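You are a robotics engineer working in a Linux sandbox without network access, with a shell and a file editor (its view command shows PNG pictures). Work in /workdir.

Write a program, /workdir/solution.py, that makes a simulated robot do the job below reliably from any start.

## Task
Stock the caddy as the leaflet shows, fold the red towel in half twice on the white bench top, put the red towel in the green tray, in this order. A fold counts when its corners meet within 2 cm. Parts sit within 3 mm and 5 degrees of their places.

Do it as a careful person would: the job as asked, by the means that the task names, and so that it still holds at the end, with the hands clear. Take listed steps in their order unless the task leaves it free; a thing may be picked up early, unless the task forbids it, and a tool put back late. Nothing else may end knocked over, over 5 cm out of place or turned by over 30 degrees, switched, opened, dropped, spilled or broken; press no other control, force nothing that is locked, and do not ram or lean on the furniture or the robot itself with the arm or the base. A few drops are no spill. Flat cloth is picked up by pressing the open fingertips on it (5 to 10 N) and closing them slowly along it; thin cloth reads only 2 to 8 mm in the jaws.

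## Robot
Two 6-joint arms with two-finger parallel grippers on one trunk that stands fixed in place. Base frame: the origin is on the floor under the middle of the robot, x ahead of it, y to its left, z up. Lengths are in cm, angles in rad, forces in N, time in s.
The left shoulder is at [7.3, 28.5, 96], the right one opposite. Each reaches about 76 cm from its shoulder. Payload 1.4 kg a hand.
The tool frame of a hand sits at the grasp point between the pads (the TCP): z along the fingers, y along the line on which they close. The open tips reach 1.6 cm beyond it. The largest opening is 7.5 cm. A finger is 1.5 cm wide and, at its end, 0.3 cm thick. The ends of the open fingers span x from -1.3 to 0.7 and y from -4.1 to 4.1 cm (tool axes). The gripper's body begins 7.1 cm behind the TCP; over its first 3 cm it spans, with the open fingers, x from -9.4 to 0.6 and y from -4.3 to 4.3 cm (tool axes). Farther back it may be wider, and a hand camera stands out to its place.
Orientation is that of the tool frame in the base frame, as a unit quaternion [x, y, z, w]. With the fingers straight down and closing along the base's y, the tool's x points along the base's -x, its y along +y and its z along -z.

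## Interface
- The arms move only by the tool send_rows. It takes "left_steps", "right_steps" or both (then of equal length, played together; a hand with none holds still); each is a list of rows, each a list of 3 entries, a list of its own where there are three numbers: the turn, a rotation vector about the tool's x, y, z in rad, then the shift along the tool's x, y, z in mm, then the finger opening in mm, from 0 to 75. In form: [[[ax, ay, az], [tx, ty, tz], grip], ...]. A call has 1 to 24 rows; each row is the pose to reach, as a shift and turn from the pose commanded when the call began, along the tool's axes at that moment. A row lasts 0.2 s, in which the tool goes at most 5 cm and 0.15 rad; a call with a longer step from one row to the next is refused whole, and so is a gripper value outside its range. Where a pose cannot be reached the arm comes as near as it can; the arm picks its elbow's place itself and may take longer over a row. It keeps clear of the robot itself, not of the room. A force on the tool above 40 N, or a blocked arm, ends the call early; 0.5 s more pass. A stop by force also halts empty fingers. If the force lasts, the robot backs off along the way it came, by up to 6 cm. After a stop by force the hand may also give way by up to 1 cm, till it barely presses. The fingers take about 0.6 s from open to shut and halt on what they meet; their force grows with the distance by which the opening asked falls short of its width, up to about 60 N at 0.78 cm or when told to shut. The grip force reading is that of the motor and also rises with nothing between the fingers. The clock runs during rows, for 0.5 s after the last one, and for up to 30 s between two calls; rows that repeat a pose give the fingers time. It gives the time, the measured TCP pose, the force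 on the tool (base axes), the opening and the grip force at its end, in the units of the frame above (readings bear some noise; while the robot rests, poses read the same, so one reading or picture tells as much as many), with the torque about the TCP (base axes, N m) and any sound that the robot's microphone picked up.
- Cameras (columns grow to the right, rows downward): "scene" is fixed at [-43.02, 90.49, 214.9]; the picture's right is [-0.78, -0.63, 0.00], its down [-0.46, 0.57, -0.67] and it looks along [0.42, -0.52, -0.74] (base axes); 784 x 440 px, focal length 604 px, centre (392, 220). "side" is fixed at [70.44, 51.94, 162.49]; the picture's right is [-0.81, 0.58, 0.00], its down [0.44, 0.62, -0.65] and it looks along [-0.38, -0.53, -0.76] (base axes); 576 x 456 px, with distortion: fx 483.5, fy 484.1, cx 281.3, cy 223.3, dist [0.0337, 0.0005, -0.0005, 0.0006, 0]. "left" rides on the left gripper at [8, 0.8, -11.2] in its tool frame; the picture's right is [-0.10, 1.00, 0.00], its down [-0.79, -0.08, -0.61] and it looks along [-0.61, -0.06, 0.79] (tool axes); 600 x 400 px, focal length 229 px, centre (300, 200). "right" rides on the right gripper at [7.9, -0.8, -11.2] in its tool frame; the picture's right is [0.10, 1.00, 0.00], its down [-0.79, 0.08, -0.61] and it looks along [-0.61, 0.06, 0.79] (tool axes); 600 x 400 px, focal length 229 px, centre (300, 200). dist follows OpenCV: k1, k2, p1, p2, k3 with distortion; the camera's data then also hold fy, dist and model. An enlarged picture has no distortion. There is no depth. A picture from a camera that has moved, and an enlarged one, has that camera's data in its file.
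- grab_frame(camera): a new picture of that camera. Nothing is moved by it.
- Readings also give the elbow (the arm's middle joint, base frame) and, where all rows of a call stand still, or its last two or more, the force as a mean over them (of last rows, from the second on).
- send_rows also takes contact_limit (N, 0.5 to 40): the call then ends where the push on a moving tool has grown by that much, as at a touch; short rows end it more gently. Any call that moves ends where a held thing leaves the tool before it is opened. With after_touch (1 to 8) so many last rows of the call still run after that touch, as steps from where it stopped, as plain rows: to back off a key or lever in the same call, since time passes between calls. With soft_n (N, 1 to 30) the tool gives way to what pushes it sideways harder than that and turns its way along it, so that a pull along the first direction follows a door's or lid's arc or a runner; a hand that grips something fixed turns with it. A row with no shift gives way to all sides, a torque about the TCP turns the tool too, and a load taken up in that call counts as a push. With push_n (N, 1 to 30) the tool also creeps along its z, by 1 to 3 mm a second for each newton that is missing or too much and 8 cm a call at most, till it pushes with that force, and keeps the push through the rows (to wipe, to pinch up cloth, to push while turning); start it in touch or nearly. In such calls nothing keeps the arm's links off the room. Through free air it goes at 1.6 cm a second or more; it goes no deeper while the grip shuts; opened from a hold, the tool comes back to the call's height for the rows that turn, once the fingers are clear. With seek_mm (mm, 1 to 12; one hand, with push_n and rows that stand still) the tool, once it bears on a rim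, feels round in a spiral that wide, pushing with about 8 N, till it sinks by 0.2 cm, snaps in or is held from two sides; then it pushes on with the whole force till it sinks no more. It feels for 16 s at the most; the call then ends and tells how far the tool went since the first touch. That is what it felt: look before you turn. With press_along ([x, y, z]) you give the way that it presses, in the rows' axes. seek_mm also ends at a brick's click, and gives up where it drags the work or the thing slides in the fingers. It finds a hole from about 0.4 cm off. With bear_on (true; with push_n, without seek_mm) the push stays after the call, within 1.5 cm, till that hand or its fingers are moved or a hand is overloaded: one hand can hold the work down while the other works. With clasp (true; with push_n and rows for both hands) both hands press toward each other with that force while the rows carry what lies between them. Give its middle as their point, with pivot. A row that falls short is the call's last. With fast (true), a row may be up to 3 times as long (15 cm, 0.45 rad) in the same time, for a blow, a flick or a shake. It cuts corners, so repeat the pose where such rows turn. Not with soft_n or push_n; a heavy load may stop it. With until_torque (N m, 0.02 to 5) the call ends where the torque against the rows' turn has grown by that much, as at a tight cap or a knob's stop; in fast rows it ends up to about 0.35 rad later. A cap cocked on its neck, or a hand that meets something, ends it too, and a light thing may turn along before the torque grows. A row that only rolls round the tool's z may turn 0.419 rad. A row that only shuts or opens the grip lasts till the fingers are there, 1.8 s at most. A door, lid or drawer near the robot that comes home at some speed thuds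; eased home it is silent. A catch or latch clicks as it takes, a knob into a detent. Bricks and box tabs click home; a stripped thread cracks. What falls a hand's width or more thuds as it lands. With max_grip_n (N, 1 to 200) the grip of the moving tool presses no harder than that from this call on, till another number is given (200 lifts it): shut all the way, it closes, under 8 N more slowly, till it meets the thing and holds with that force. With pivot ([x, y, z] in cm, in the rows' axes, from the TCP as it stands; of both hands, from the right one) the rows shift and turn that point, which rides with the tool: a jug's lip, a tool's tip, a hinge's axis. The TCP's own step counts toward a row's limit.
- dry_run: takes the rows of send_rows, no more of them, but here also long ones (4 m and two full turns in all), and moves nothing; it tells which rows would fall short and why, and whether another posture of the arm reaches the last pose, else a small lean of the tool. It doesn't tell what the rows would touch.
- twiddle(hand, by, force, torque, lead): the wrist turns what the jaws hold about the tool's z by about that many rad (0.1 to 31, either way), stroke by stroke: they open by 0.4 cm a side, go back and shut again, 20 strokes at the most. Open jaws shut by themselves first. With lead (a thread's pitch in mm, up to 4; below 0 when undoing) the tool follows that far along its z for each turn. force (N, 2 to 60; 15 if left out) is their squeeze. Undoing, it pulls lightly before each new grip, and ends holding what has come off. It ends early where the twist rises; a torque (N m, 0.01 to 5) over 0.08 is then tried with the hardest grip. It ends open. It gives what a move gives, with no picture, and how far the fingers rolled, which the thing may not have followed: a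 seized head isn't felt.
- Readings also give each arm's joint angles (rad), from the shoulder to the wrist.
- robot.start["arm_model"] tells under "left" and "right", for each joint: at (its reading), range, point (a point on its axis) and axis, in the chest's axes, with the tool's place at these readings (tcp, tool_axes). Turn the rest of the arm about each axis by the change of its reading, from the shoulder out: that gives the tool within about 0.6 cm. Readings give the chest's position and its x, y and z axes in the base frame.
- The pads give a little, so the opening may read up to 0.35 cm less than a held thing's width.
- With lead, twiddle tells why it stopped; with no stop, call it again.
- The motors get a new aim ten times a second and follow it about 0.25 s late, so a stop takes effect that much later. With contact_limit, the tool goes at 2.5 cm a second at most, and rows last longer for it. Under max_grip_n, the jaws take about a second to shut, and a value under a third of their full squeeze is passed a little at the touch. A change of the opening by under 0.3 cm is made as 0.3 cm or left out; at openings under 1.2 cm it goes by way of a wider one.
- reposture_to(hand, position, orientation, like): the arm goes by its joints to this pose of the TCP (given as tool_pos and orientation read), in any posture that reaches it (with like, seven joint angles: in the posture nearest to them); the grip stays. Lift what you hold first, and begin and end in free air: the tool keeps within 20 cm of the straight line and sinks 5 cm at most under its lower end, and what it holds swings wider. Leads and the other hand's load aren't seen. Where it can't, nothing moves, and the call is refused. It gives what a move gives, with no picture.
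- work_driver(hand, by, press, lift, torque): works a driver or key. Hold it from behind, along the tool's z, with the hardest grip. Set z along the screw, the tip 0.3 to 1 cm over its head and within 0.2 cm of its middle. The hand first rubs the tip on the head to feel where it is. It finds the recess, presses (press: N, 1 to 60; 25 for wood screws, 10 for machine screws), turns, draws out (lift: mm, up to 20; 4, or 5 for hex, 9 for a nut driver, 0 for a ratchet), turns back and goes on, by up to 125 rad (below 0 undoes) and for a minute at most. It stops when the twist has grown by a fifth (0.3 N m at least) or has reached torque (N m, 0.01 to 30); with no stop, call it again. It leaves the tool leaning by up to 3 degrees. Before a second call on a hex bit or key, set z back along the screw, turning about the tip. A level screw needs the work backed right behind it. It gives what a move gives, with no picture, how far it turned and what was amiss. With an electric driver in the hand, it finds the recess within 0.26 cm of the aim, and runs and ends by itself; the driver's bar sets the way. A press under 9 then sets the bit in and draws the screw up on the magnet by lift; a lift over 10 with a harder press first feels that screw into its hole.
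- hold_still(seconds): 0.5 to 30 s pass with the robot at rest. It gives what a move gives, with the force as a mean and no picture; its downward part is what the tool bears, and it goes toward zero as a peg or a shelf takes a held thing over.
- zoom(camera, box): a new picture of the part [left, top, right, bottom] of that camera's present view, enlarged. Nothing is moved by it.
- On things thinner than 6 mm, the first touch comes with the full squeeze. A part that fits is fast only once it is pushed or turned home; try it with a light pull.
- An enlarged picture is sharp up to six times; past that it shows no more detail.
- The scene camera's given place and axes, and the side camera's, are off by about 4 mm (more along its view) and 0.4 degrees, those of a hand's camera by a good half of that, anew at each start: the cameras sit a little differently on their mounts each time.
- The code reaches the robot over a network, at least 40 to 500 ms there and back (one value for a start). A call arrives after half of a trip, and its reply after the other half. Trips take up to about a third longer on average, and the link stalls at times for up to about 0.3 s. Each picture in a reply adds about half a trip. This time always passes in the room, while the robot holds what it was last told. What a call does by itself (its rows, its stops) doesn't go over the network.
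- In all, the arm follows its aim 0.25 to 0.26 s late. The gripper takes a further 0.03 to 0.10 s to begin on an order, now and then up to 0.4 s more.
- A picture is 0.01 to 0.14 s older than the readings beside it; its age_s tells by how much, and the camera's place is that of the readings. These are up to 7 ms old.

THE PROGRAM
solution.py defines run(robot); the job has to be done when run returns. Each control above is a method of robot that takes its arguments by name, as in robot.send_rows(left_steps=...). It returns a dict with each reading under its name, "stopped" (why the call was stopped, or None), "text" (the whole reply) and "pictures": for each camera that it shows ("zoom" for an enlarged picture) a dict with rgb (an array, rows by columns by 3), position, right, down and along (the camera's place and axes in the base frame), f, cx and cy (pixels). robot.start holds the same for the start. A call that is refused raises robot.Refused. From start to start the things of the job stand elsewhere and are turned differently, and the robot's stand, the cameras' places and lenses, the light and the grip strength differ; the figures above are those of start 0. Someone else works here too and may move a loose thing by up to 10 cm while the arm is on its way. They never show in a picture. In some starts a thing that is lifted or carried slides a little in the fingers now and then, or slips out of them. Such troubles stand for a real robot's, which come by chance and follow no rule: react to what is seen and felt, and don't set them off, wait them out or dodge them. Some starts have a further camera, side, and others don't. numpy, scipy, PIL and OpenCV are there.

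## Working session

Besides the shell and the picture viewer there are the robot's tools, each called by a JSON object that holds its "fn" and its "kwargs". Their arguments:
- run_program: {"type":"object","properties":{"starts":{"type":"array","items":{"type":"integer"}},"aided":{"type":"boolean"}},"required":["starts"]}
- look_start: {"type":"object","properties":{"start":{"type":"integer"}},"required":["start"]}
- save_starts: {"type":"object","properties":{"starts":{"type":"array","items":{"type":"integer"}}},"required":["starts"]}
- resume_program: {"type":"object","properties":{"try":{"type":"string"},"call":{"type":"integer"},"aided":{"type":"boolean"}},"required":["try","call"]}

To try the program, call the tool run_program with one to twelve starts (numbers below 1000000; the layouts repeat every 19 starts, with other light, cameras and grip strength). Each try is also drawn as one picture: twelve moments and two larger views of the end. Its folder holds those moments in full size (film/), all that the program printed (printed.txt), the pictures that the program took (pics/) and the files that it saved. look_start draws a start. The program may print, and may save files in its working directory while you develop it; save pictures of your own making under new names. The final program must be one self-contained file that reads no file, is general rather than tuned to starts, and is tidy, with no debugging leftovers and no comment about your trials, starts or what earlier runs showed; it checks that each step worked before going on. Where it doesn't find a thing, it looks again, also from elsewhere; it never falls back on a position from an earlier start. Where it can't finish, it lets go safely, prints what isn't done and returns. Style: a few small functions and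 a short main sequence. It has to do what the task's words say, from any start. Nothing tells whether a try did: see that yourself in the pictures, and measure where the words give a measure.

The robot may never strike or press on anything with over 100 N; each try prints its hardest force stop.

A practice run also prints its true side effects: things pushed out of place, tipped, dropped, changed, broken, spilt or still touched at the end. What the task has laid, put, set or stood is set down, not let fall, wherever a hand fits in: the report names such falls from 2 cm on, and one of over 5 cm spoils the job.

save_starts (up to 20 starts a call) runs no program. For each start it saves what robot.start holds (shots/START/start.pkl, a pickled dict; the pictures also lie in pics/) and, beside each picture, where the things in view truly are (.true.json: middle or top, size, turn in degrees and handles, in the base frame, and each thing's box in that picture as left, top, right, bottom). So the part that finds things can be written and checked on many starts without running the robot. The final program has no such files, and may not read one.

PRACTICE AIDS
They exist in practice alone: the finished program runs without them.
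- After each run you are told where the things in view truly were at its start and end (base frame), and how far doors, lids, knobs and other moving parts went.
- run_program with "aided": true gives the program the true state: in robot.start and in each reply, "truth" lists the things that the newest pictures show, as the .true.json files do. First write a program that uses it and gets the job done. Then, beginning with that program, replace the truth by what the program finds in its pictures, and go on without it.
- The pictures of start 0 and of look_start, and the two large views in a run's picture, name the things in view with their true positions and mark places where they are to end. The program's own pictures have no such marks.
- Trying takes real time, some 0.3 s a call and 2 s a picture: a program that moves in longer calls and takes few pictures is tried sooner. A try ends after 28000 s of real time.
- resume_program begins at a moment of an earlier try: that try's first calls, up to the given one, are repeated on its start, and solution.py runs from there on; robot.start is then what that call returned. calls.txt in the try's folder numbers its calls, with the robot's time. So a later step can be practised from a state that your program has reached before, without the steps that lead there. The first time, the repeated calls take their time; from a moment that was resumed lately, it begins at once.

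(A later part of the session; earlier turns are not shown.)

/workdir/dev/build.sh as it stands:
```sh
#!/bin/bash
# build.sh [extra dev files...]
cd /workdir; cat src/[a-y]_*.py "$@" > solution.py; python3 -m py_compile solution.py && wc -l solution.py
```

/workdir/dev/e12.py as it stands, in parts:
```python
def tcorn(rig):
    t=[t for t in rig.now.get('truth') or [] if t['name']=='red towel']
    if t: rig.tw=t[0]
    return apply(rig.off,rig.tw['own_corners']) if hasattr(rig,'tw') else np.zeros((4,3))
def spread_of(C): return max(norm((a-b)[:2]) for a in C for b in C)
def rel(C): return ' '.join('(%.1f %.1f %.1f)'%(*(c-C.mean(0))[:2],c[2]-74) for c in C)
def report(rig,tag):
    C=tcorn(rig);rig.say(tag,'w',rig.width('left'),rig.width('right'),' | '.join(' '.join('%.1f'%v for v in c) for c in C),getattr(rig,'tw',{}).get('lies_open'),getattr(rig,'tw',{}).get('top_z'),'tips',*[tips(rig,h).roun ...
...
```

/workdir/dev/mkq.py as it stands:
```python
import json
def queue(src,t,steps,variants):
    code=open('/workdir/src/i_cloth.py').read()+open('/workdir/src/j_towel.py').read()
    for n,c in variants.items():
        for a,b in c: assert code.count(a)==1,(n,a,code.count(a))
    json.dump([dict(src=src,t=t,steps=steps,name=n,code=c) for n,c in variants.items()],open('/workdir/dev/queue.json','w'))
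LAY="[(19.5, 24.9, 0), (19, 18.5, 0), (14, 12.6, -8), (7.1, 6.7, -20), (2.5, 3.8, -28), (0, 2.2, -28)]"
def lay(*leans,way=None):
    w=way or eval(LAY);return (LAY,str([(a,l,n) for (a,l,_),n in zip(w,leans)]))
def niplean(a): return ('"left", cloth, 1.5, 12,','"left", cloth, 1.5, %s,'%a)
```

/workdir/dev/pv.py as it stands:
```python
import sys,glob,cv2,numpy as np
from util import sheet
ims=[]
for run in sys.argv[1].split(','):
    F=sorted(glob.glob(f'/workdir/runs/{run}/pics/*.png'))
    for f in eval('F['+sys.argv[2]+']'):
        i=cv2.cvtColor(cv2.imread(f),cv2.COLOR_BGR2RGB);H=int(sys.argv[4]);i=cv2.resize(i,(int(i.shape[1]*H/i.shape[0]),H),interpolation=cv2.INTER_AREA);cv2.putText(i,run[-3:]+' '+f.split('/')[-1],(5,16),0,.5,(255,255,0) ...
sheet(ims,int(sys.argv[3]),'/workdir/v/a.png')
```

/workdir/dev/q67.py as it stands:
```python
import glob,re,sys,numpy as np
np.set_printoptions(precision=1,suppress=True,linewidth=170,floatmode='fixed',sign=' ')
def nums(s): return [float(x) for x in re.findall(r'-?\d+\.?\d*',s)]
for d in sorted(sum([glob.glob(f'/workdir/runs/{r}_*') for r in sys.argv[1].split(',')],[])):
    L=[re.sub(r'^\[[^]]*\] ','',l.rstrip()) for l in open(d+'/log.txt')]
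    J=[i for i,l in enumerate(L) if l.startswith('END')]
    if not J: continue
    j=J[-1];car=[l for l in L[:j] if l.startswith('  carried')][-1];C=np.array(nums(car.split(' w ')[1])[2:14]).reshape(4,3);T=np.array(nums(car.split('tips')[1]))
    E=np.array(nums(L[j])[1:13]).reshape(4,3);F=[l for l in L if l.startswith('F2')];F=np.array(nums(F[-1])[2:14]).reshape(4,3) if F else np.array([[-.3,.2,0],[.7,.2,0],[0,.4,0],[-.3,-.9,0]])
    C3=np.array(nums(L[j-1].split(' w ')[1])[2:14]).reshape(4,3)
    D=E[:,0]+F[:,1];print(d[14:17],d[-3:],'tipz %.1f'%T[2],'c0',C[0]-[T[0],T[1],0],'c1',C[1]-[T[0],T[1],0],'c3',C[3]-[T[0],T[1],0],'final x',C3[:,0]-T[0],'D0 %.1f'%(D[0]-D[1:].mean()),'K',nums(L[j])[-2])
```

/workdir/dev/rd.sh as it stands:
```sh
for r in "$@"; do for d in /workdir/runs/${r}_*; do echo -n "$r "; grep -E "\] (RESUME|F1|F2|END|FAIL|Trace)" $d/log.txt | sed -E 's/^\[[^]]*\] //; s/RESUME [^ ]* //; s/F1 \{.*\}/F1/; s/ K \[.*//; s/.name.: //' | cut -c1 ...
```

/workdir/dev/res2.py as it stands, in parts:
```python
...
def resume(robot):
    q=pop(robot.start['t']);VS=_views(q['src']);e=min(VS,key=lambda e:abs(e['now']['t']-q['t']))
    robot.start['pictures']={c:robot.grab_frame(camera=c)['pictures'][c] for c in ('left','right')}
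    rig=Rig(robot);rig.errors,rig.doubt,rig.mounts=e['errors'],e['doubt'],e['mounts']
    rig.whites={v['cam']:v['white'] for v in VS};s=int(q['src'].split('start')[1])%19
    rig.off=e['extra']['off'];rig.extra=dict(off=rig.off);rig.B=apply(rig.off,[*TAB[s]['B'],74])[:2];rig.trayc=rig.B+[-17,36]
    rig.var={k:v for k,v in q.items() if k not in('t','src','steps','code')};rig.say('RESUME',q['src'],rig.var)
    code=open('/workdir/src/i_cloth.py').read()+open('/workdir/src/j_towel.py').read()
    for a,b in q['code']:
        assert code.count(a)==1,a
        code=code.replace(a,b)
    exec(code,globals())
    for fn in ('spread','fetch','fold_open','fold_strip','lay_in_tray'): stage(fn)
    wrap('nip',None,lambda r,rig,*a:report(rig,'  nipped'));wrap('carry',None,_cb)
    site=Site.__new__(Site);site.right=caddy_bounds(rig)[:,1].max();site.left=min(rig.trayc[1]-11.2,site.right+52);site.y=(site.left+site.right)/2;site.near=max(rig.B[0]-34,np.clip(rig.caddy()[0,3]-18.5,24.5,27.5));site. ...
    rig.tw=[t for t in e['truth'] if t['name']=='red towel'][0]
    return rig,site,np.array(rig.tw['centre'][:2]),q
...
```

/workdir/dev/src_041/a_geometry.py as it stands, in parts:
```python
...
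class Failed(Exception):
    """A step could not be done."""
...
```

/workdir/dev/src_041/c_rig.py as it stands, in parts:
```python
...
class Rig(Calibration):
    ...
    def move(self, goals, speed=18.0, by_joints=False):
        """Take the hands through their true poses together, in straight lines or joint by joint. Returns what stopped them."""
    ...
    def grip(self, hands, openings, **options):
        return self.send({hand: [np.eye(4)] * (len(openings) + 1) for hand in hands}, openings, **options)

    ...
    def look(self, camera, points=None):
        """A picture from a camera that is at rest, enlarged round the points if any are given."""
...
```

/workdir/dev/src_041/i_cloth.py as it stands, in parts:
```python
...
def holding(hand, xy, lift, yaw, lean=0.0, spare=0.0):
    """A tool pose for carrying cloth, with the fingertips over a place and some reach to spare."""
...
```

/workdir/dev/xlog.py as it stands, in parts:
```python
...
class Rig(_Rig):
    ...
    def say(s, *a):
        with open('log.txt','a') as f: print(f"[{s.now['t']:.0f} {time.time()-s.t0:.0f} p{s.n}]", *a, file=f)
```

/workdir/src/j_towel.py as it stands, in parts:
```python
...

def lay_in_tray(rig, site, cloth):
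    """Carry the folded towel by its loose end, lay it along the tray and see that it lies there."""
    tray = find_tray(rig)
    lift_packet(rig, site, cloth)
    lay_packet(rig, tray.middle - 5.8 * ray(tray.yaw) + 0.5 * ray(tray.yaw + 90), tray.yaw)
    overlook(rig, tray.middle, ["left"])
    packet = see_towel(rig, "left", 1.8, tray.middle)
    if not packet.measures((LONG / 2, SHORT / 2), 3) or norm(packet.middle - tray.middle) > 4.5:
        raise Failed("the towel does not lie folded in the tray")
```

{"fn": "resume_program", "kwargs": {"try": "030_start214", "call": 407, "aided": true}}

```text
start 214: the program ran to its end; ended at 718 s after 33 calls; force stops 0; side effects: none; picture: runs/044_start214/film.png
truly, at the start (base frame, cm): signal horn middle [38.7, -37.9, 80.2], turned -164.0 degrees; sun lotion bottle middle [38.5, -25.9, 80.0], turned 5.0 degrees; sting spray can middle [44.7, -14.1, 79.4], turned 69.0 degrees; lesson wax block middle [30.8, -43.3, 76.7], turned 36.0 degrees; lesson wax block middle [35.2, -52.4, 76.7], turned 139.0 degrees; face zinc stick middle [49.6, -49.6, 77.5], turned -108.0 degrees; face zinc stick middle [33.3, -15.6, 77.5], turned -74.0 degrees; face zinc stick middle [27.7, -24.2, 77.5], turned 27.0 degrees; face zinc stick middle [32.7, -25.5, 77.5], turned 79.0 degrees; red towel middle [43.8, 1.0, 75.9], its own corners [[32.8, 6.3, 74.3], [47.3, 5.9, 74.3], [58.4, -0.4, 76.7], [34.2, -13.5, 74.3]], 35% lying open; white bench top top [61.6, 7.0, 74.0], turned -90.0 degrees; green tray top [44.6, 43.0, 74.4], turned -90.0 degrees; lesson caddy middle [53.1, -30.5, 75.5], turned -90.0 degrees
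truly, at the end (base frame, cm): signal horn middle [59.2, -23.6, 81.0], turned -94.0 degrees; sun lotion bottle middle [59.1, -30.5, 80.8], turned -6.0 degrees; sting spray can middle [59.2, -37.4, 80.2], turned 39.0 degrees; lesson wax block middle [53.0, -25.6, 77.5], turned -90.0 degrees; lesson wax block middle [52.9, -35.5, 77.5], turned 91.0 degrees; face zinc stick middle [47.2, -22.5, 78.3], turned -37.0 degrees; face zinc stick middle [47.2, -27.9, 78.3], turned -53.0 degrees; face zinc stick middle [47.2, -33.1, 78.3], turned 27.0 degrees; face zinc stick middle [47.2, -38.6, 78.3], turned 59.0 degrees; red towel middle [43.7, 43.4, 75.6], its own corners [[34.6, 50.4, 74.7], [33.5, 51.1, 75.3], [33.5, 50.4, 76.1], [34.8, 50.8, 76.5]], 27% lying open; white bench top top [61.6, 7.0, 74.0], turned -90.0 degrees; green tray top [44.6, 43.0, 74.4], turned -90.0 degrees; green tray middle [44.6, 43.0, 76.0], turned -90.0 degrees; lesson caddy middle [53.1, -30.5, 75.5], turned -90.0 degrees
```

{"fn": "resume_program", "kwargs": {"try": "030_start214", "call": 407, "aided": true}}

```text
start 214: the program ran to its end; ended at 722 s after 32 calls; force stops 0; side effects: none; picture: runs/045_start214/film.png
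truly, at the start (base frame, cm): signal horn middle [38.7, -37.9, 80.2], turned -164.0 degrees; sun lotion bottle middle [38.5, -25.9, 80.0], turned 5.0 degrees; sting spray can middle [44.7, -14.1, 79.4], turned 69.0 degrees; lesson wax block middle [30.8, -43.3, 76.7], turned 36.0 degrees; lesson wax block middle [35.2, -52.4, 76.7], turned 139.0 degrees; face zinc stick middle [49.6, -49.6, 77.5], turned -108.0 degrees; face zinc stick middle [33.3, -15.6, 77.5], turned -74.0 degrees; face zinc stick middle [27.7, -24.2, 77.5], turned 27.0 degrees; face zinc stick middle [32.7, -25.5, 77.5], turned 79.0 degrees; red towel middle [43.8, 1.0, 75.9], its own corners [[32.8, 6.3, 74.3], [47.3, 5.9, 74.3], [58.4, -0.4, 76.7], [34.2, -13.5, 74.3]], 35% lying open; white bench top top [61.6, 7.0, 74.0], turned -90.0 degrees; green tray top [44.6, 43.0, 74.4], turned -90.0 degrees; lesson caddy middle [53.1, -30.5, 75.5], turned -90.0 degrees
truly, at the end (base frame, cm): signal horn middle [59.2, -23.6, 81.0], turned -94.0 degrees; sun lotion bottle middle [59.1, -30.5, 80.8], turned -6.0 degrees; sting spray can middle [59.2, -37.4, 80.2], turned 39.0 degrees; lesson wax block middle [53.0, -25.6, 77.5], turned -90.0 degrees; lesson wax block middle [52.9, -35.5, 77.5], turned 91.0 degrees; face zinc stick middle [47.2, -22.5, 78.3], turned -37.0 degrees; face zinc stick middle [47.2, -27.9, 78.3], turned -53.0 degrees; face zinc stick middle [47.2, -33.1, 78.3], turned 27.0 degrees; face zinc stick middle [47.2, -38.6, 78.3], turned 59.0 degrees; red towel middle [43.3, 43.7, 75.6], its own corners [[34.2, 50.3, 74.7], [32.8, 51.1, 75.3], [32.9, 50.5, 75.9], [34.2, 50.7, 76.5]], 26% lying open; white bench top top [61.6, 7.0, 74.0], turned -90.0 degrees; green tray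 top [44.6, 43.0, 74.4], turned -90.0 degrees; green tray middle [44.6, 43.0, 76.0], turned -90.0 degrees; lesson caddy middle [53.1, -30.5, 75.5], turned -90.0 degrees
```

```bash
cd /workdir/dev; bash rd.sh 044 045; python3 q67.py 035,044,045
```

```text
044 {'high38'} END 1.4 (0.5 -0.3 0.7) (-0.6 0.4 1.3) (-0.6 -0.3 2.1) (0.7 0.1 2.5) 
045 {'high48'} END 1.6 (0.7 -0.3 0.7) (-0.7 0.4 1.3) (-0.6 -0.2 1.9) (0.7 0.1 2.5) 
035 214 tipz 76.4 c0 [-3.5  5.2 74.7] c1 [-4.3  6.0 76.3] c3 [-3.1  6.6 79.6] final x [-3.7 -5.0 -5.1 -4.0] D0 1.3 K -9.59
044 214 tipz 77.6 c0 [-3.8  4.5 75.5] c1 [-4.3  5.9 77.9] c3 [-3.0  6.6 80.6] final x [-4.4 -5.5 -5.5 -4.2] D0 1.0 K -10.54
045 214 tipz 78.6 c0 [-3.8  4.2 76.3] c1 [-4.2  5.8 77.9] c3 [-3.7  6.6 81.2] final x [-5.0 -6.4 -6.3 -5.0] D0 1.2 K -11.11
```

```bash
cd /workdir; dev/build.sh; ls runs | sed 's/_.*//' | uniq -c | tail -22 | tr '\n' ' '; ls runs/041_start249 runs/030_start214; cat dev/spr.py; grep -hE "\] (F1|F2|END)" runs/030_*/log.txt | sed -E 's/^\[[^]]*\] //; s/\{.*\}//' | cut -c1-120
```

```text
1853 solution.py
     12 024       1 025       1 026       1 027      12 028      12 029      12 030       6 031      12 032       1 033       1 034       1 035       1 036       1 037       1 038       1 039       1 040      12 041       1 042       1 043       1 044       1 045 runs/030_start214:
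calls.txt
film
film.png
log.txt
pics
printed.txt
solution.py
views.pkl

runs/041_start249:
calls.txt
film
film.png
pics
printed.txt
solution.py
import numpy as np,sys,ast
D=ast.literal_eval(sys.stdin.read())
for k,C in D.items():
    C=np.array(C);d=lambda i,j:np.linalg.norm(C[i]-C[j])
    print(k,'max %.2f'%max(d(i,j) for i in range(4) for j in range(i)),'01 %.1f 23 %.1f 03 %.1f 12 %.1f 02 %.1f 13 %.1f'%(d(0,1),d(2,3),d(0,3),d(1,2),d(0,2),d(1,3)),(C-C.mean(0)).round(1).tolist())
print(np.mean([np.array(C)-np.mean(C,0) for C in D.values()],0).round(2).tolist())
F1  [ 0.7 -0.2  0.9] [0.6 0.5 0.2]
F2 1.2 (-0.2 0.3 0.3) (0.6 0.0 1.1) (-0.0 0.5 1.9) (-0.3 -0.7 2.3) dT [-0.3 -0.3]
END 1.3 (0.3 -0.4 0.7) (-0.3 0.3 1.3) (-0.6 0.1 2.0) (0.7 0.1 2.5) K [-9.49  8.46]
F1  [ 0.7 -0.1  1.1] [0.4 0.4 0.4]
F2 1.3 (-0.2 0.3 0.3) (0.5 0.2 1.3) (-0.1 0.2 2.2) (-0.3 -0.8 2.5) dT [-0.35 -0.55]
END 1.1 (0.2 -0.4 0.7) (-0.5 0.0 1.6) (-0.2 0.0 2.3) (0.6 0.4 2.9) K [-8.62  8.42]
F1  [0.6 0.3 1. ] [0.5 0.4 0.3]
F2 1.2 (-0.4 0.0 0.3) (0.2 0.3 1.0) (0.1 0.5 2.0) (0.1 -0.7 2.5) dT [ 0.2 -0.3]
END 1.6 (0.7 -0.9 0.7) (-0.7 -0.2 1.0) (-0.4 0.3 2.1) (0.4 0.7 2.5) K [-10.22   8.44]
F1  [0.9 0.  1. ] [0.5 0.5 0.1]
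F2 1.5 (-0.3 0.2 0.3) (0.7 0.2 1.2) (-0.0 0.4 1.9) (-0.3 -0.9 2.2) dT [-0.35 -0.45]
END 1.7 (0.8 -0.4 0.7) (-0.7 0.4 1.3) (-0.7 -0.3 2.1) (0.7 0.4 2.4) K [-10.61   7.1 ]
F1  [0.9 0.  1. ] [0.5 0.5 0.2]
F2 2.0 (-0.1 0.5 0.3) (0.8 0.4 1.2) (-0.3 0.0 2.0) (-0.5 -1.0 2.4) dT [-0.8  -0.95]
END 1.7 (0.4 -0.2 0.7) (-0.9 0.6 1.4) (-0.1 -0.3 2.1) (0.7 -0.2 2.6) K [-9.8   8.15]
F1  [1.  0.  1.1] [0.6 0.4 0.2]
F2 1.5 (-0.5 -0.0 0.3) (0.5 -0.1 1.1) (0.3 0.8 1.9) (-0.2 -0.6 2.2) dT [0.05 0.15]
END 1.9 (0.5 -0.7 0.7) (0.1 0.3 1.3) (-1.1 0.2 1.8) (0.4 0.3 2.5) K [-9.77  7.92]
F1  [1.  0.1 1. ] [0.8 0.4 0.2]
F2 1.1 (-0.3 -0.2 0.3) (0.7 -0.1 1.1) (0.1 0.6 1.9) (-0.4 -0.4 2.4) dT [-0.35  0.25]
END 1.4 (0.6 -0.5 0.7) (-0.3 0.4 1.3) (-0.7 0.0 2.0) (0.3 0.0 2.7) K [-9.1   8.33]
F1  [0.7 0.1 1. ] [0.2 0.1 0.6]
F2 1.6 (0.1 -0.2 0.3) (0.8 -0.1 1.1) (-0.4 0.9 1.4) (-0.5 -0.5 2.0) dT [-0.9   0.35]
END 2.2 (0.9 -0.2 0.7) (0.3 0.6 1.3) (-1.3 -0.4 1.6) (0.2 -0.1 2.3) K [-8.54  8.8 ]
F1  [1.1 0.2 1. ] [0.6 0.5 0.2]
F2 1.4 (-0.4 0.0 0.3) (0.8 0.2 1.1) (-0.0 0.3 2.0) (-0.4 -0.6 2.4) dT [-0.4  -0.25]
END 1.5 (0.5 -0.6 0.7) (-0.4 0.5 1.3) (-0.4 0.0 2.1) (0.2 0.1 2.7) K [-8.71  7.84]
F1  [ 0.8 -0.1  0.9] [0.5 0.4 0.2]
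F2 1.6 (-0.1 0.3 0.4) (0.7 0.3 1.3) (-0.1 0.4 2.1) (-0.4 -1.0 2.3) dT [-0.5 -0.6]
END 1.6 (0.3 -0.4 0.7) (-0.5 0.5 1.4) (-0.6 -0.2 2.2) (0.9 0.1 2.7) K [-9.5   8.61]
F1  [0.9 0.2 0.8] [-0.   0.3  0.6]
F2 1.2 (-0.2 0.1 0.3) (0.7 0.3 1.2) (-0.3 0.2 2.0) (-0.1 -0.7 2.7) dT [-0.45 -0.4 ]
END 1.4 (0.3 -0.7 0.7) (-0.7 0.3 1.3) (-0.4 -0.0 2.1) (0.7 0.4 3.0) K [-9.04  8.94]
```

```bash
cd /workdir; for r in 021 024 028 029 030 031; do d=$(ls -d runs/${r}_* | head -1); echo "== $r $(grep -hE '^SKEW' $d/solution.py) | $(grep -hE 'middle = cloth.along' $d/solution.py)"; grep -hE "\] (RESUME|F1|F2|END)" runs/${r}_*/log.txt | sed -E 's/^\[[^]]*\] //; s/ K \[.*//' | python3 -c "
import sys,re,numpy as np
np.set_printoptions(precision=2,suppress=True,linewidth=150)
F1=[];E=[];F2=[]
for l in sys.stdin:
    if l.startswith('F1'): F1.append([float(x) for x in re.findall(r'-?\d+\.?\d*',l.split('}')[-1])])
    if l.startswith('END'): E.append([float(x) for x in re.findall(r'-?\d+\.?\d*',l)])
    if l.startswith('F2'): F2.append([float(x) for x in re.findall(r'-?\d+\.?\d*',l)][:13])
F1=np.array([f for f in F1 if len(f)==6 and max(map(abs,f))<2.5]);E=np.array([e for e in E if e[0]<3]);F2=np.array([e for e in F2 if e[0]<3])
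if len(F1): print('F1',len(F1),F1.mean(0)[[0,1,3,4]],F1.std(0)[[0,1,3,4]])
k=[1,2,4,5,7,8,10,11]
if len(F2): print('F2',len(F2),F2.mean(0)[k],F2.std(0)[k])
if len(E): print('END',len(E),E.mean(0)[k],E.std(0)[k],E[:,0])
"; done; cat runs/041_start249/printed.txt | tail -3; ls -a runs/041_start249 runs | head -20
```

```text
== 021  |     middle = cloth.along(tip, back, VAR["crease"])
F1 1 [ 0.8 -0.5  1.1 -0.1] [0. 0. 0. 0.]
F2 1 [ 2.  -0.4  0.3  0.4  1.1  0.5  2.3 -0.4] [0. 0. 0. 0. 0. 0. 0. 0.]
== 024  |     middle = cloth.along(tip, back, SHORT / 2 + 0.3)
F1 12 [ 0.54 -0.29  0.32 -0.18] [0.99 0.71 0.91 0.35]
F2 13 [ 3.33  0.23  0.68  0.68  1.57  0.18  1.75 -1.05] [2.11 0.53 0.6  1.04 0.85 0.95 0.78 1.79]
END 5 [-0.32 -0.14 -0.12  0.08 -0.08 -0.22  0.5   0.26] [0.45 0.56 0.56 0.66 0.53 0.52 0.93 0.23] [2.8 1.5 2.3 2.7 1.8]
== 028  |     middle = cloth.along(tip, back, SHORT / 2 - 0.15)
F1 12 [-0.11  0.38  0.42  0.5 ] [0.95 0.67 0.48 0.62]
F2 11 [ 1.55 -0.02  0.35 -0.01  0.89  0.17  1.88 -0.15] [0.44 0.49 0.14 0.47 0.24 0.2  0.27 0.22]
END 9 [ 0.96 -0.32 -0.38 -0.12 -0.71  0.19  0.14  0.29] [0.32 0.46 0.3  0.44 0.19 0.21 0.25 0.21] [1.4 2.5 1.8 2.7 2.2 2.2 1.7 1.5 1.8]
== 029  |     middle = cloth.along(tip, back, SHORT / 2 + 0.2)
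F1 12 [0.81 0.21 0.53 0.53] [0.23 0.17 0.13 0.14]
F2 12 [ 1.29 -0.45  0.31  0.4   1.09  0.15  1.93 -0.14] [0.21 0.19 0.03 0.15 0.09 0.16 0.06 0.19]
END 12 [ 0.79 -0.71 -0.4   0.02 -0.72  0.25  0.29  0.42] [0.34 0.2  0.21 0.42 0.33 0.27 0.21 0.28] [2.5 2.5 1.9 1.6 2.2 1.9 1.4 2.3 2.3 2.  1.8 1.6]
== 030 SKEW, ALLOWANCE = 9, (-0.6, -0.1) |     middle = cloth.along(tip, back, SHORT / 2 + 0.2)
F1 11 [0.85 0.05 0.47 0.4 ] [0.15 0.14 0.2  0.11]
F2 11 [ 1.42 -0.24  0.31  0.64  1.15 -0.06  1.94 -0.3 ] [0.25 0.16 0.03 0.17 0.09 0.2  0.19 0.17]
END 11 [ 0.5  -0.49 -0.42  0.34 -0.59 -0.05  0.53  0.2 ] [0.22 0.21 0.34 0.23 0.34 0.21 0.23 0.25] [1.3 1.1 1.6 1.7 1.7 1.9 1.4 2.2 1.5 1.6 1.4]
== 031 SKEW, ALLOWANCE = 9, (-0.5, -0.3) |     middle = cloth.along(tip, back, SHORT / 2 + 0.2)
Done: the caddy is stocked and the towel lies folded in the tray.
runs:
.
..
002_start4
003_start0
003_start18
003_start7
004_start13
004_start14
005_start0
005_start12
005_start13
005_start14
005_start18
005_start2
005_start3
005_start4
005_start7
005_start9
006_start0
```

```bash
cd /workdir; cat > dev/q68.py <<'E'
import glob,re,numpy as np
from scipy.optimize import minimize
np.set_printoptions(precision=2,suppress=True,linewidth=150)
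R=[]
for r in ('029','030'):
    E=[]
    for d in glob.glob(f'runs/{r}_*'):
        for l in open(d+'/log.txt'):
            l=re.sub(r'^\[[^]]*\] ','',l)
            if l.startswith('END'): E.append(np.array([float(x) for x in re.findall(r'-?\d+\.?\d*',l)][1:13]).reshape(4,3)[:,:2].ravel())
    E=np.array(E);R+=list(E-E.mean(0))
R=np.array(R);S=R.T@R/(len(R)-2)
m=np.array([[.53,-.55],[-.45,.27],[-.58,.04],[.5,.25]])
rng=np.random.default_rng(0);N=rng.multivariate_normal(np.zeros(8),S,40000).reshape(-1,4,2)
def sp(m):
    X=m+N;return np.max([np.linalg.norm(X[:,i]-X[:,j],axis=1) for i in range(4) for j in range(i)],0)
def sh(ax,ay,l,r,sk):
    # x inward, y toward loose long edges; l,r: crease moved so that the top gets shorter
    M=m.copy();M[0,1]+=l;M[1,1]-=l;M[3,1]+=r;M[2,1]-=r
    t=0.77*(l-r)+sk  # top shifts left
    M[1,0]-=t/2;M[0,0]+=t/2;M[2,0]+=t/2;M[3,0]-=t/2
    M[2:]+=[ax,ay];return M
print('now',(sp(m)>2).mean(),sp(m).mean())
for name,f in dict(allow=lambda p:sh(p[0],p[1],0,0,0),both=lambda p:sh(p[0],p[1],p[2],p[2],0),lr=lambda p:sh(p[0],p[1],p[2],p[3],0),all=lambda p:sh(*p)).items():
    o=minimize(lambda p:np.mean(1/(1+np.exp(-(sp(f(p))-2)/.05))),np.zeros(5),method='Powell');print(name,o.x,(sp(f(o.x))>2).mean(),sp(f(o.x)).mean().round(2),f(o.x).ravel())
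E
python3 dev/q68.py
```

```text
now 0.157575 1.6758467326048085
allow [ 0.1  -0.27  0.    0.    0.  ] 0.136 1.64 [ 0.53 -0.55 -0.45  0.27 -0.48 -0.23  0.6  -0.02]
both [ 0.1  -0.32  0.12  0.    0.  ] 0.1191 1.62 [ 0.53 -0.43 -0.45  0.15 -0.48 -0.4   0.6   0.05]
lr [ 0.11 -0.34  0.22  0.05  0.  ] 0.11165 1.59 [ 0.6  -0.33 -0.52  0.05 -0.4  -0.36  0.55 -0.04]
all [ 0.11 -0.31  0.44 -0.26 -0.52] 0.09145 1.57 [ 0.54 -0.11 -0.46 -0.17 -0.46 -0.    0.6  -0.32]
```

```bash
cd /workdir; sed -n '/^class Rig/,$p' src/c_rig.py | grep -nE "def |\"\"\"" | cut -c1-190; sed -n '/def move/,/def grip/p' src/c_rig.py; grep -nE "def |\"\"\"" src/h_patch.py | cut -c1-200; sed -n '/def far_corner/,/def /p' src/h_patch.py
```

```text
2:    """The robot, moved and read in true poses."""
4:    def __init__(self, robot):
10:    def read(self, hand):
13:    def at(self, hand):
16:    def width(self, hand):
19:    def borne(self, hand):
22:    def holds(self, hand):
25:    def send(self, paths, openings=None, **options):
26:        """Play each hand's poses, the first being where it is. Returns why it stopped, if it did.
29:        """
38:    def route(self, goals, speed, by_joints):
39:        """Each hand's poses row by row, and for each row how many of the goals are behind it."""
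50:    def move(self, goals, speed=18.0, by_joints=False):
51:        """Take the hands through their true poses together, in straight lines or joint by joint. Returns what stopped them."""
68:    def shift(self, hands, offsets, speed):
69:        """Take the hands through these offsets from where they are."""
72:    def grip(self, hands, openings, **options):
75:    def picture(self, camera, points):
90:    def look(self, camera, points=None):
91:        """A picture from a camera that is at rest, enlarged round the points if any are given."""
101:    def view(self, camera, picture):
109:def row(step, opening):
113:def leg(hand, start, end, by_joints):
114:    """The way from one pose to another, which leans if the joints' ranges call for that, as a function of its share done."""
    def move(self, goals, speed=18.0, by_joints=False):
        """Take the hands through their true poses together, in straight lines or joint by joint. Returns what stopped them."""
        laden = [hand for hand in goals if self.opening[hand] == 0]
        for _ in range(20):
            paths, passed = self.route(goals, speed, by_joints)
            stopped = self.send(paths)
            misses = np.max([[apart(self.read(hand), T) for T in path] for hand, path in paths.items()], 0)
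            if stopped and ("left the tool" not in stopped or not all(map(self.holds, laden))):
                return stopped
            fell_short = not stopped and misses[-1] > 4
            if fell_short and by_joints and misses[0] < 1:
                break
            by_joints = by_joints or fell_short
            goals = {hand: poses[passed[misses[:-1].argmin() if stopped or fell_short else -1]:] for hand, poses in goals.items()}
            if not any(goals.values()):
                return None
        return "the way is blocked"

    def shift(self, hands, offsets, speed):
        """Take the hands through these offsets from where they are."""
        return self.move({hand: [shifted(self.at(hand), by) for by in offsets] for hand in hands}, speed)

    def grip(self, hands, openings, **options):
9:    """The outline, on a level over the bench, of a large thing near a place that has a colour. Near views count most."""
11:    def __init__(self, views, colour, level, middle, span=36):
32:    def measures(self, sides, slack):
33:        """Whether it is a rectangle with about these sides."""
36:    def along(self, corner, way, distance):
37:        """The outline's point at a distance from a corner, most nearly in a direction."""
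41:    def far_corner(self, side, ahead=1.0):
42:        """The corner away from the robot on the left or right, and the directions of its edges: back, and inward."""
47:    def corners(self, ahead):
48:        """The far pair (ahead is 1) or the near pair (-1) of an open towel's corners, for each hand."""
51:    def end_length(self, hand):
52:        """The length of an open towel's side next to a hand."""
55:    def end_widths(self):
56:        """How wide its first and its last 4 cm are."""
60:    def near_corners(self):
61:        """The ends of the side that faces the robot, for each hand."""
66:    def likely_corners(self, tried):
67:        """The corners that are most likely the ends of a long side, for each hand, but for a pair that has been tried."""
71:        def promise(i, j):
80:    def depth(self, xy):
81:        """How far a place lies inside the outline."""
85:def bench_views(rig, hands):
92:def see_towel(rig, hand, level, middle):
96:def overlook(rig, middle, hands):
97:    """Bring the hands' cameras over a place and park the other hand."""
104:def search(rig, colour, level, hands, places):
105:    """Look for a patch at these places in turn, and go on looking round it until all of it has been seen."""
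123:def find_towel(rig, middle):
127:def find_tray(rig):
131:def bench_edge(rig, y):
132:    """How far ahead the bench begins: at a straight border with the bare top behind it, or else under the robot's plate."""
    def far_corner(self, side, ahead=1.0):
        """The corner away from the robot on the left or right, and the directions of its edges: back, and inward."""
        tip = self.outline[(self.outline @ (ahead, side)).argmax()]
        back, inward = (unit(self.along(tip, way, 11) - self.along(tip, way, 1.5)) for way in ((-1, 0), (0, -side)))
        return tip, back, inward

    def corners(self, ahead):
```

```bash
cd /workdir; ls runs/044_start214/film runs/044_start214/pics | head -30
```

```text
runs/044_start214/film:
00_660s.png
01_660s.png
02_660s.png
03_696s.png
04_696s.png
05_696s.png
06_696s.png
07_696s.png
08_696s.png
09_718s.png
10_718s.png
11_718s.png

runs/044_start214/pics:
457_right.json
457_right.png
458_left.json
458_left.png
459_right.json
459_right.png
461_left.json
461_left.png
462_right.json
462_right.png
464_left.json
464_left.png
466_left.json
466_left.png
468_left.json
```

```bash
cd /workdir; ls runs/044_start214/pics | grep png | tail -12 | tr '\n' ' '; cd dev; python3 pv.py 044_start214 "-6:" 3 400; grep -n "def tool" -A12 ../src/a_geometry.py
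```

```text
457_right.png 458_left.png 459_right.png 461_left.png 462_right.png 464_left.png 466_left.png 468_left.png 470_left.png 472_left.png 491_left.png 83:def tool(place, yaw=0.0, tilt=0.0, lean=0.0):
84-    """A tool pose: fingers down, camera looking along yaw, tips swung forward by tilt and sideways by lean."""
85-    R = Rotation.from_euler("ZYX", [yaw, -tilt, lean], degrees=True).as_matrix()
86-    return pose(place, R @ np.diag([-1.0, 1.0, -1.0]))
87-
88-
89-def grid(*axes):
90-    return np.stack(np.meshgrid(*axes, indexing="ij"), -1)
91-
92-
93-# ---------------------------------------------------------------- arm model
94-
95-SHOULDER, UPPER, FORE, WRIST, TCP = 2.0, 26.4, (24.5, 6.0), 7.4, (4.4, 0.0, 16.63)
```

View /workdir/v/a.png

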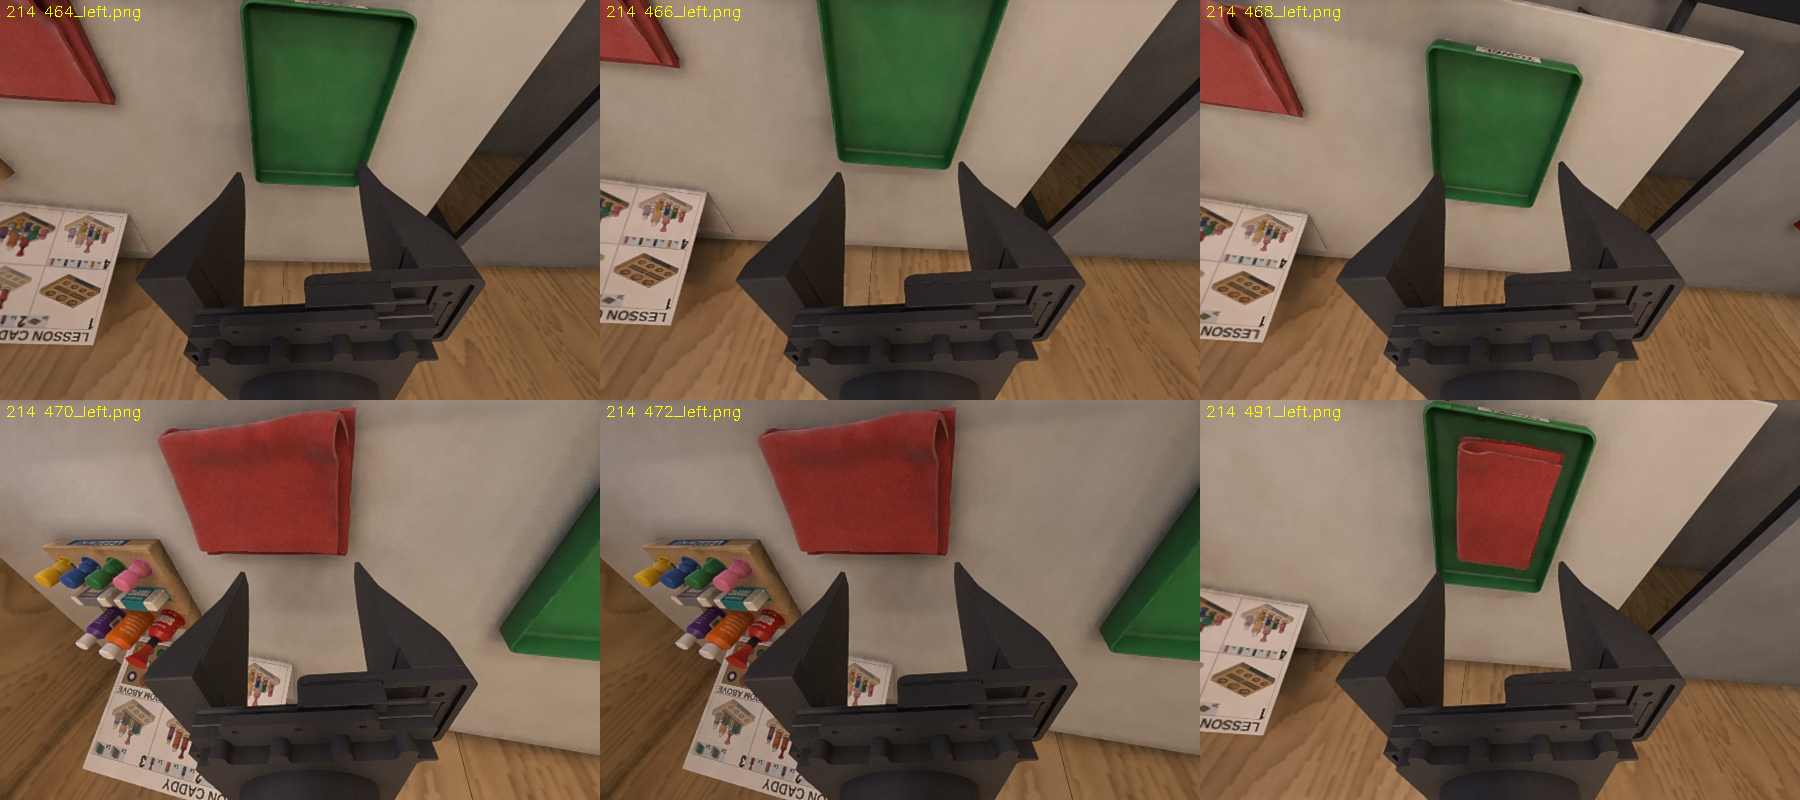

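```bash
cd /workdir/dev; cat > p57.py <<'E'
from mkq import *
SQ='''
def square(rig, site, cloth):
    C=tcorn(rig);start=np.array([C[:,0].min()-1.6,C[:,1].mean()-1.0])
    rig.opening["left"]=0.0
    rig.grip(["left"],[0])
    rig.move({"left":[holding("left",start,lift,90,LEANSQ) for lift in (14,5)]},14)
    for push in PUSHES:
        rig.move({"left":[holding("left",start,0.9,90,LEANSQ)]},4)
        report(rig,"  down")
        rig.move({"left":[holding("left",start+(1.6+push,0),0.9,90,LEANSQ)]},3)
        C=report(rig,"  pushed");rig.say("PUSH",push,"%.1f"%spread_of(C),rel(C))
        rig.move({"left":[holding("left",start,0.9,90,LEANSQ)]},4)
        rig.look("left");C=report(rig,"  back");rig.say("BACK",push,"%.1f"%spread_of(C),rel(C))
    rig.move({"left":[holding("left",start,14,90,0)]},10)
    return cloth.middle
LEANSQ,PUSHES=0,(0.8,1.5,2.2,3.0)
def lay_in_tray(rig, site, cloth):'''
queue('030_start214',660.8,['lay_in_tray'],dict(sq=[('def lay_in_tray(rig, site, cloth):',SQ),('''raise Failed("the towel does not lie folded in the tray")''','''raise Failed("the towel does not lie folded in the tray")
    C=tcorn(rig);rig.say("BACK 0 %.1f"%spread_of(C),rel(C))
    square(rig,site,packet)''')]))
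E
PYTHONPATH=. python3 p57.py; ./build.sh dev/xlog.py dev/tab.py dev/wr.py dev/e12.py dev/res2.py; grep -n "pictures\|def send" -A3 ../src/c_rig.py | sed -n 1,30p | cut -c1-170
```

```text
2024 solution.py
5:# What the pictures have to show: each arm's joint offsets, foot and camera mount; the fixed cameras' places;
6-# the play that differs from one picture to the next; and the caddy's place and turn.
7-SPREAD = {"left": [0.015, 0.015, 0.015, 0.04, 0.03, 0.05] + [0.008] * 3 + [0.4] * 3 + [0.004] * 3 + [0.2] * 3,
8-          "scene": [0.007] * 3 + [0.4, 0.4, 0.8], "play": [0.003] * 3 + [0.07] * 3, "caddy": [5.0, 5.0, 10.0]}
--
15:    """A Kalman filter for the gap between the readings and the truth, fed with pictures of the caddy."""
16-
17-    def __init__(self, mounts):
18-        self.mounts = mounts
--
72:        self.robot, self.now, self.lenses = robot, robot.start, robot.start["pictures"]
73-        super().__init__({hand: inv(self.read(hand)) @ camera_pose(self.lenses[hand]) for hand in SIDE})
74-        self.opening = {hand: 7.5 for hand in SIDE}
75-        self.whites = {}
--
92:    def send(self, paths, openings=None, **options):
93-        """Play each hand's poses, the first being where it is. Returns why it stopped, if it did.
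94-
95-        Rows count from the last command, so whatever the arm hangs behind that is made up for on the way.
--
146:            return self.robot.grab_frame(camera=camera)["pictures"][camera]
147-        box = [0, 0, *(size - 1)]
148-        if points is not None:
149-            read = self.read(camera) @ self.mounts[camera] if camera in SIDE else camera_pose(lens)
--
155:        return self.robot.zoom(camera=camera, box=[float(v) for v in box])["pictures"]["zoom"]
156-
157-    def look(self, camera, points=None):
158-        """A picture from a camera that is at rest, enlarged round the points if any are given."""
```

{"fn": "resume_program", "kwargs": {"try": "030_start214", "call": 407, "aided": true}}

```text
start 214: the program ran to its end; ended at 750 s after 52 calls; force stops 0; side effects: none; picture: runs/046_start214/film.png
truly, at the start (base frame, cm): signal horn middle [38.7, -37.9, 80.2], turned -164.0 degrees; sun lotion bottle middle [38.5, -25.9, 80.0], turned 5.0 degrees; sting spray can middle [44.7, -14.1, 79.4], turned 69.0 degrees; lesson wax block middle [30.8, -43.3, 76.7], turned 36.0 degrees; lesson wax block middle [35.2, -52.4, 76.7], turned 139.0 degrees; face zinc stick middle [49.6, -49.6, 77.5], turned -108.0 degrees; face zinc stick middle [33.3, -15.6, 77.5], turned -74.0 degrees; face zinc stick middle [27.7, -24.2, 77.5], turned 27.0 degrees; face zinc stick middle [32.7, -25.5, 77.5], turned 79.0 degrees; red towel middle [43.8, 1.0, 75.9], its own corners [[32.8, 6.3, 74.3], [47.3, 5.9, 74.3], [58.4, -0.4, 76.7], [34.2, -13.5, 74.3]], 35% lying open; white bench top top [61.6, 7.0, 74.0], turned -90.0 degrees; green tray top [44.6, 43.0, 74.4], turned -90.0 degrees; lesson caddy middle [53.1, -30.5,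 75.5], turned -90.0 degrees
truly, at the end (base frame, cm): signal horn middle [59.2, -23.6, 81.0], turned -94.0 degrees; sun lotion bottle middle [59.1, -30.5, 80.8], turned -6.0 degrees; sting spray can middle [59.2, -37.4, 80.2], turned 39.0 degrees; lesson wax block middle [53.0, -25.6, 77.5], turned -90.0 degrees; lesson wax block middle [52.9, -35.5, 77.5], turned 91.0 degrees; face zinc stick middle [47.2, -22.5, 78.3], turned -37.0 degrees; face zinc stick middle [47.2, -27.9, 78.3], turned -53.0 degrees; face zinc stick middle [47.2, -33.1, 78.3], turned 27.0 degrees; face zinc stick middle [47.2, -38.6, 78.3], turned 59.0 degrees; red towel middle [45.2, 43.5, 75.6], its own corners [[37.3, 51.0, 74.7], [36.1, 51.9, 75.0], [36.2, 51.3, 75.9], [36.9, 51.6, 76.5]], 26% lying open; white bench top top [61.6, 7.0, 74.0], turned -90.0 degrees; green tray top [44.6, 43.0, 74.4], turned -90.0 degrees; green tray middle [44.6, 43.0, 76.0], turned -90.0 degrees; lesson caddy middle [53.1, -30.5, 75.5], turned -90.0 degrees
```

```bash
cd /workdir/dev; tail -25 ../runs/046_start214/log.txt | cut -c1-200
```

```text
[705 134 p6]   carried w 1.1 7.49 39.7 48.3 78.4 | 39.6 49.5 80.8 | 40.3 49.5 82.0 | 42.1 50.4 83.7 0.2 84.5 tips [43.9 43.5 80.1]
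[706 142 p6]   carried w 1.1 7.49 35.4 49.5 74.7 | 34.4 50.2 76.2 | 34.8 50.2 77.6 | 36.1 51.0 79.6 0.23 80.6 tips [38.7 44.3 76.4]
[716 159 p7] BACK 0 1.9 (0.8 -0.6 0.7) (-0.7 0.5 1.1) (-0.6 -0.0 2.1) (0.5 0.1 2.6)
[724 164 p7]   down w 0.0 7.49 35.3 50.7 74.7 | 33.8 51.8 75.1 | 33.9 51.3 76.1 | 35.0 51.4 76.6 0.26 78.1 tips [32.2 50.3 74.9]
[725 166 p7]   pushed w 0.0 7.49 35.5 50.7 74.7 | 34.6 51.7 75.1 | 34.9 51.2 76.1 | 35.4 51.3 77.1 0.26 78.1 tips [34.3 50.3 74.8]
[725 166 p7] PUSH 0.8 1.3 (0.4 -0.5 0.7) (-0.5 0.5 1.1) (-0.2 -0.0 2.1) (0.3 0.1 3.1)
[727 171 p8]   back w 0.0 7.49 35.3 50.7 74.7 | 33.9 51.7 75.1 | 34.2 51.1 76.2 | 35.0 51.4 76.6 0.26 78.1 tips [32.3 50.1 74.7]
[727 171 p8] BACK 0.8 1.7 (0.7 -0.5 0.7) (-0.7 0.5 1.1) (-0.4 -0.1 2.2) (0.4 0.2 2.6)
[729 172 p8]   down w 0.0 7.49 35.3 50.7 74.7 | 33.9 51.7 75.1 | 34.2 51.1 76.2 | 35.0 51.4 76.6 0.26 78.1 tips [32.2 50.4 74.9]
[731 176 p8]   pushed w 0.0 7.49 36.0 50.7 74.7 | 35.3 51.5 75.1 | 35.7 50.9 76.3 | 36.1 51.1 77.4 0.25 78.2 tips [35.2 50.4 75.2]
[731 176 p8] PUSH 1.5 1.1 (0.2 -0.3 0.7) (-0.5 0.4 1.1) (-0.1 -0.2 2.3) (0.3 0.1 3.4)
[735 184 p9]   back w 0.0 7.49 35.4 50.7 74.7 | 34.0 51.5 75.0 | 34.4 51.0 76.0 | 35.1 51.2 76.6 0.26 78.1 tips [32.2 50.1 74.7]
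[735 184 p9] BACK 1.5 1.6 (0.7 -0.4 0.7) (-0.7 0.4 1.0) (-0.3 -0.1 2.0) (0.4 0.1 2.6)
[736 185 p9]   down w 0.0 7.49 35.4 50.7 74.7 | 34.0 51.5 75.0 | 34.4 51.0 76.0 | 35.1 51.2 76.6 0.26 78.1 tips [32.3 50.3 74.9]
[739 192 p9]   pushed w 0.0 7.49 36.5 50.7 74.7 | 35.9 51.6 75.1 | 36.3 51.0 76.1 | 36.7 51.2 77.3 0.25 78.3 tips [35.8 50.6 75.2]
[739 192 p9] PUSH 2.2 1.1 (0.2 -0.4 0.7) (-0.5 0.5 1.1) (-0.0 -0.1 2.1) (0.3 0.1 3.3)
[741 203 p10]   back w 0.0 7.49 35.7 50.8 74.7 | 34.4 51.7 75.0 | 34.6 51.1 75.9 | 35.3 51.4 76.5 0.26 78.1 tips [32.3 50.2 74.7]
[741 203 p10] BACK 2.2 1.6 (0.7 -0.4 0.7) (-0.6 0.4 1.0) (-0.4 -0.2 1.9) (0.3 0.2 2.5)
[742 205 p10]   down w 0.0 7.49 35.7 50.8 74.7 | 34.4 51.7 75.0 | 34.6 51.1 75.9 | 35.3 51.4 76.5 0.26 78.1 tips [32.2 50.3 74.9]
[745 214 p10]   pushed w 0.0 7.49 37.4 50.9 74.7 | 36.6 51.6 74.9 | 37.1 51.0 76.0 | 37.5 51.2 77.2 0.25 78.3 tips [36.7 50.4 75.2]
[745 214 p10] PUSH 3.0 1.1 (0.3 -0.3 0.7) (-0.6 0.4 0.9) (-0.0 -0.2 2.0) (0.3 0.0 3.2)
[747 230 p11]   back w 0.0 7.49 36.5 51.0 74.7 | 35.3 51.9 75.0 | 35.4 51.3 75.9 | 36.1 51.6 76.4 0.26 78.2 tips [32.4 50.3 74.6]
[747 230 p11] BACK 3.0 1.5 (0.7 -0.4 0.7) (-0.5 0.4 1.0) (-0.4 -0.2 1.9) (0.3 0.2 2.4)
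[750 233 p11] <lay_in_tray w 0.0 7.49 36.5 51.0 74.7 | 35.3 51.9 75.0 | 35.4 51.3 75.9 | 36.1 51.6 76.5 0.26 78.2 tips [32.1 50.3 87.9]
[750 233 p11] END 1.5 (0.7 -0.4 0.7) (-0.5 0.4 1.0) (-0.4 -0.2 1.9) (0.3 0.2 2.5) K [-8.01  8.43]
```

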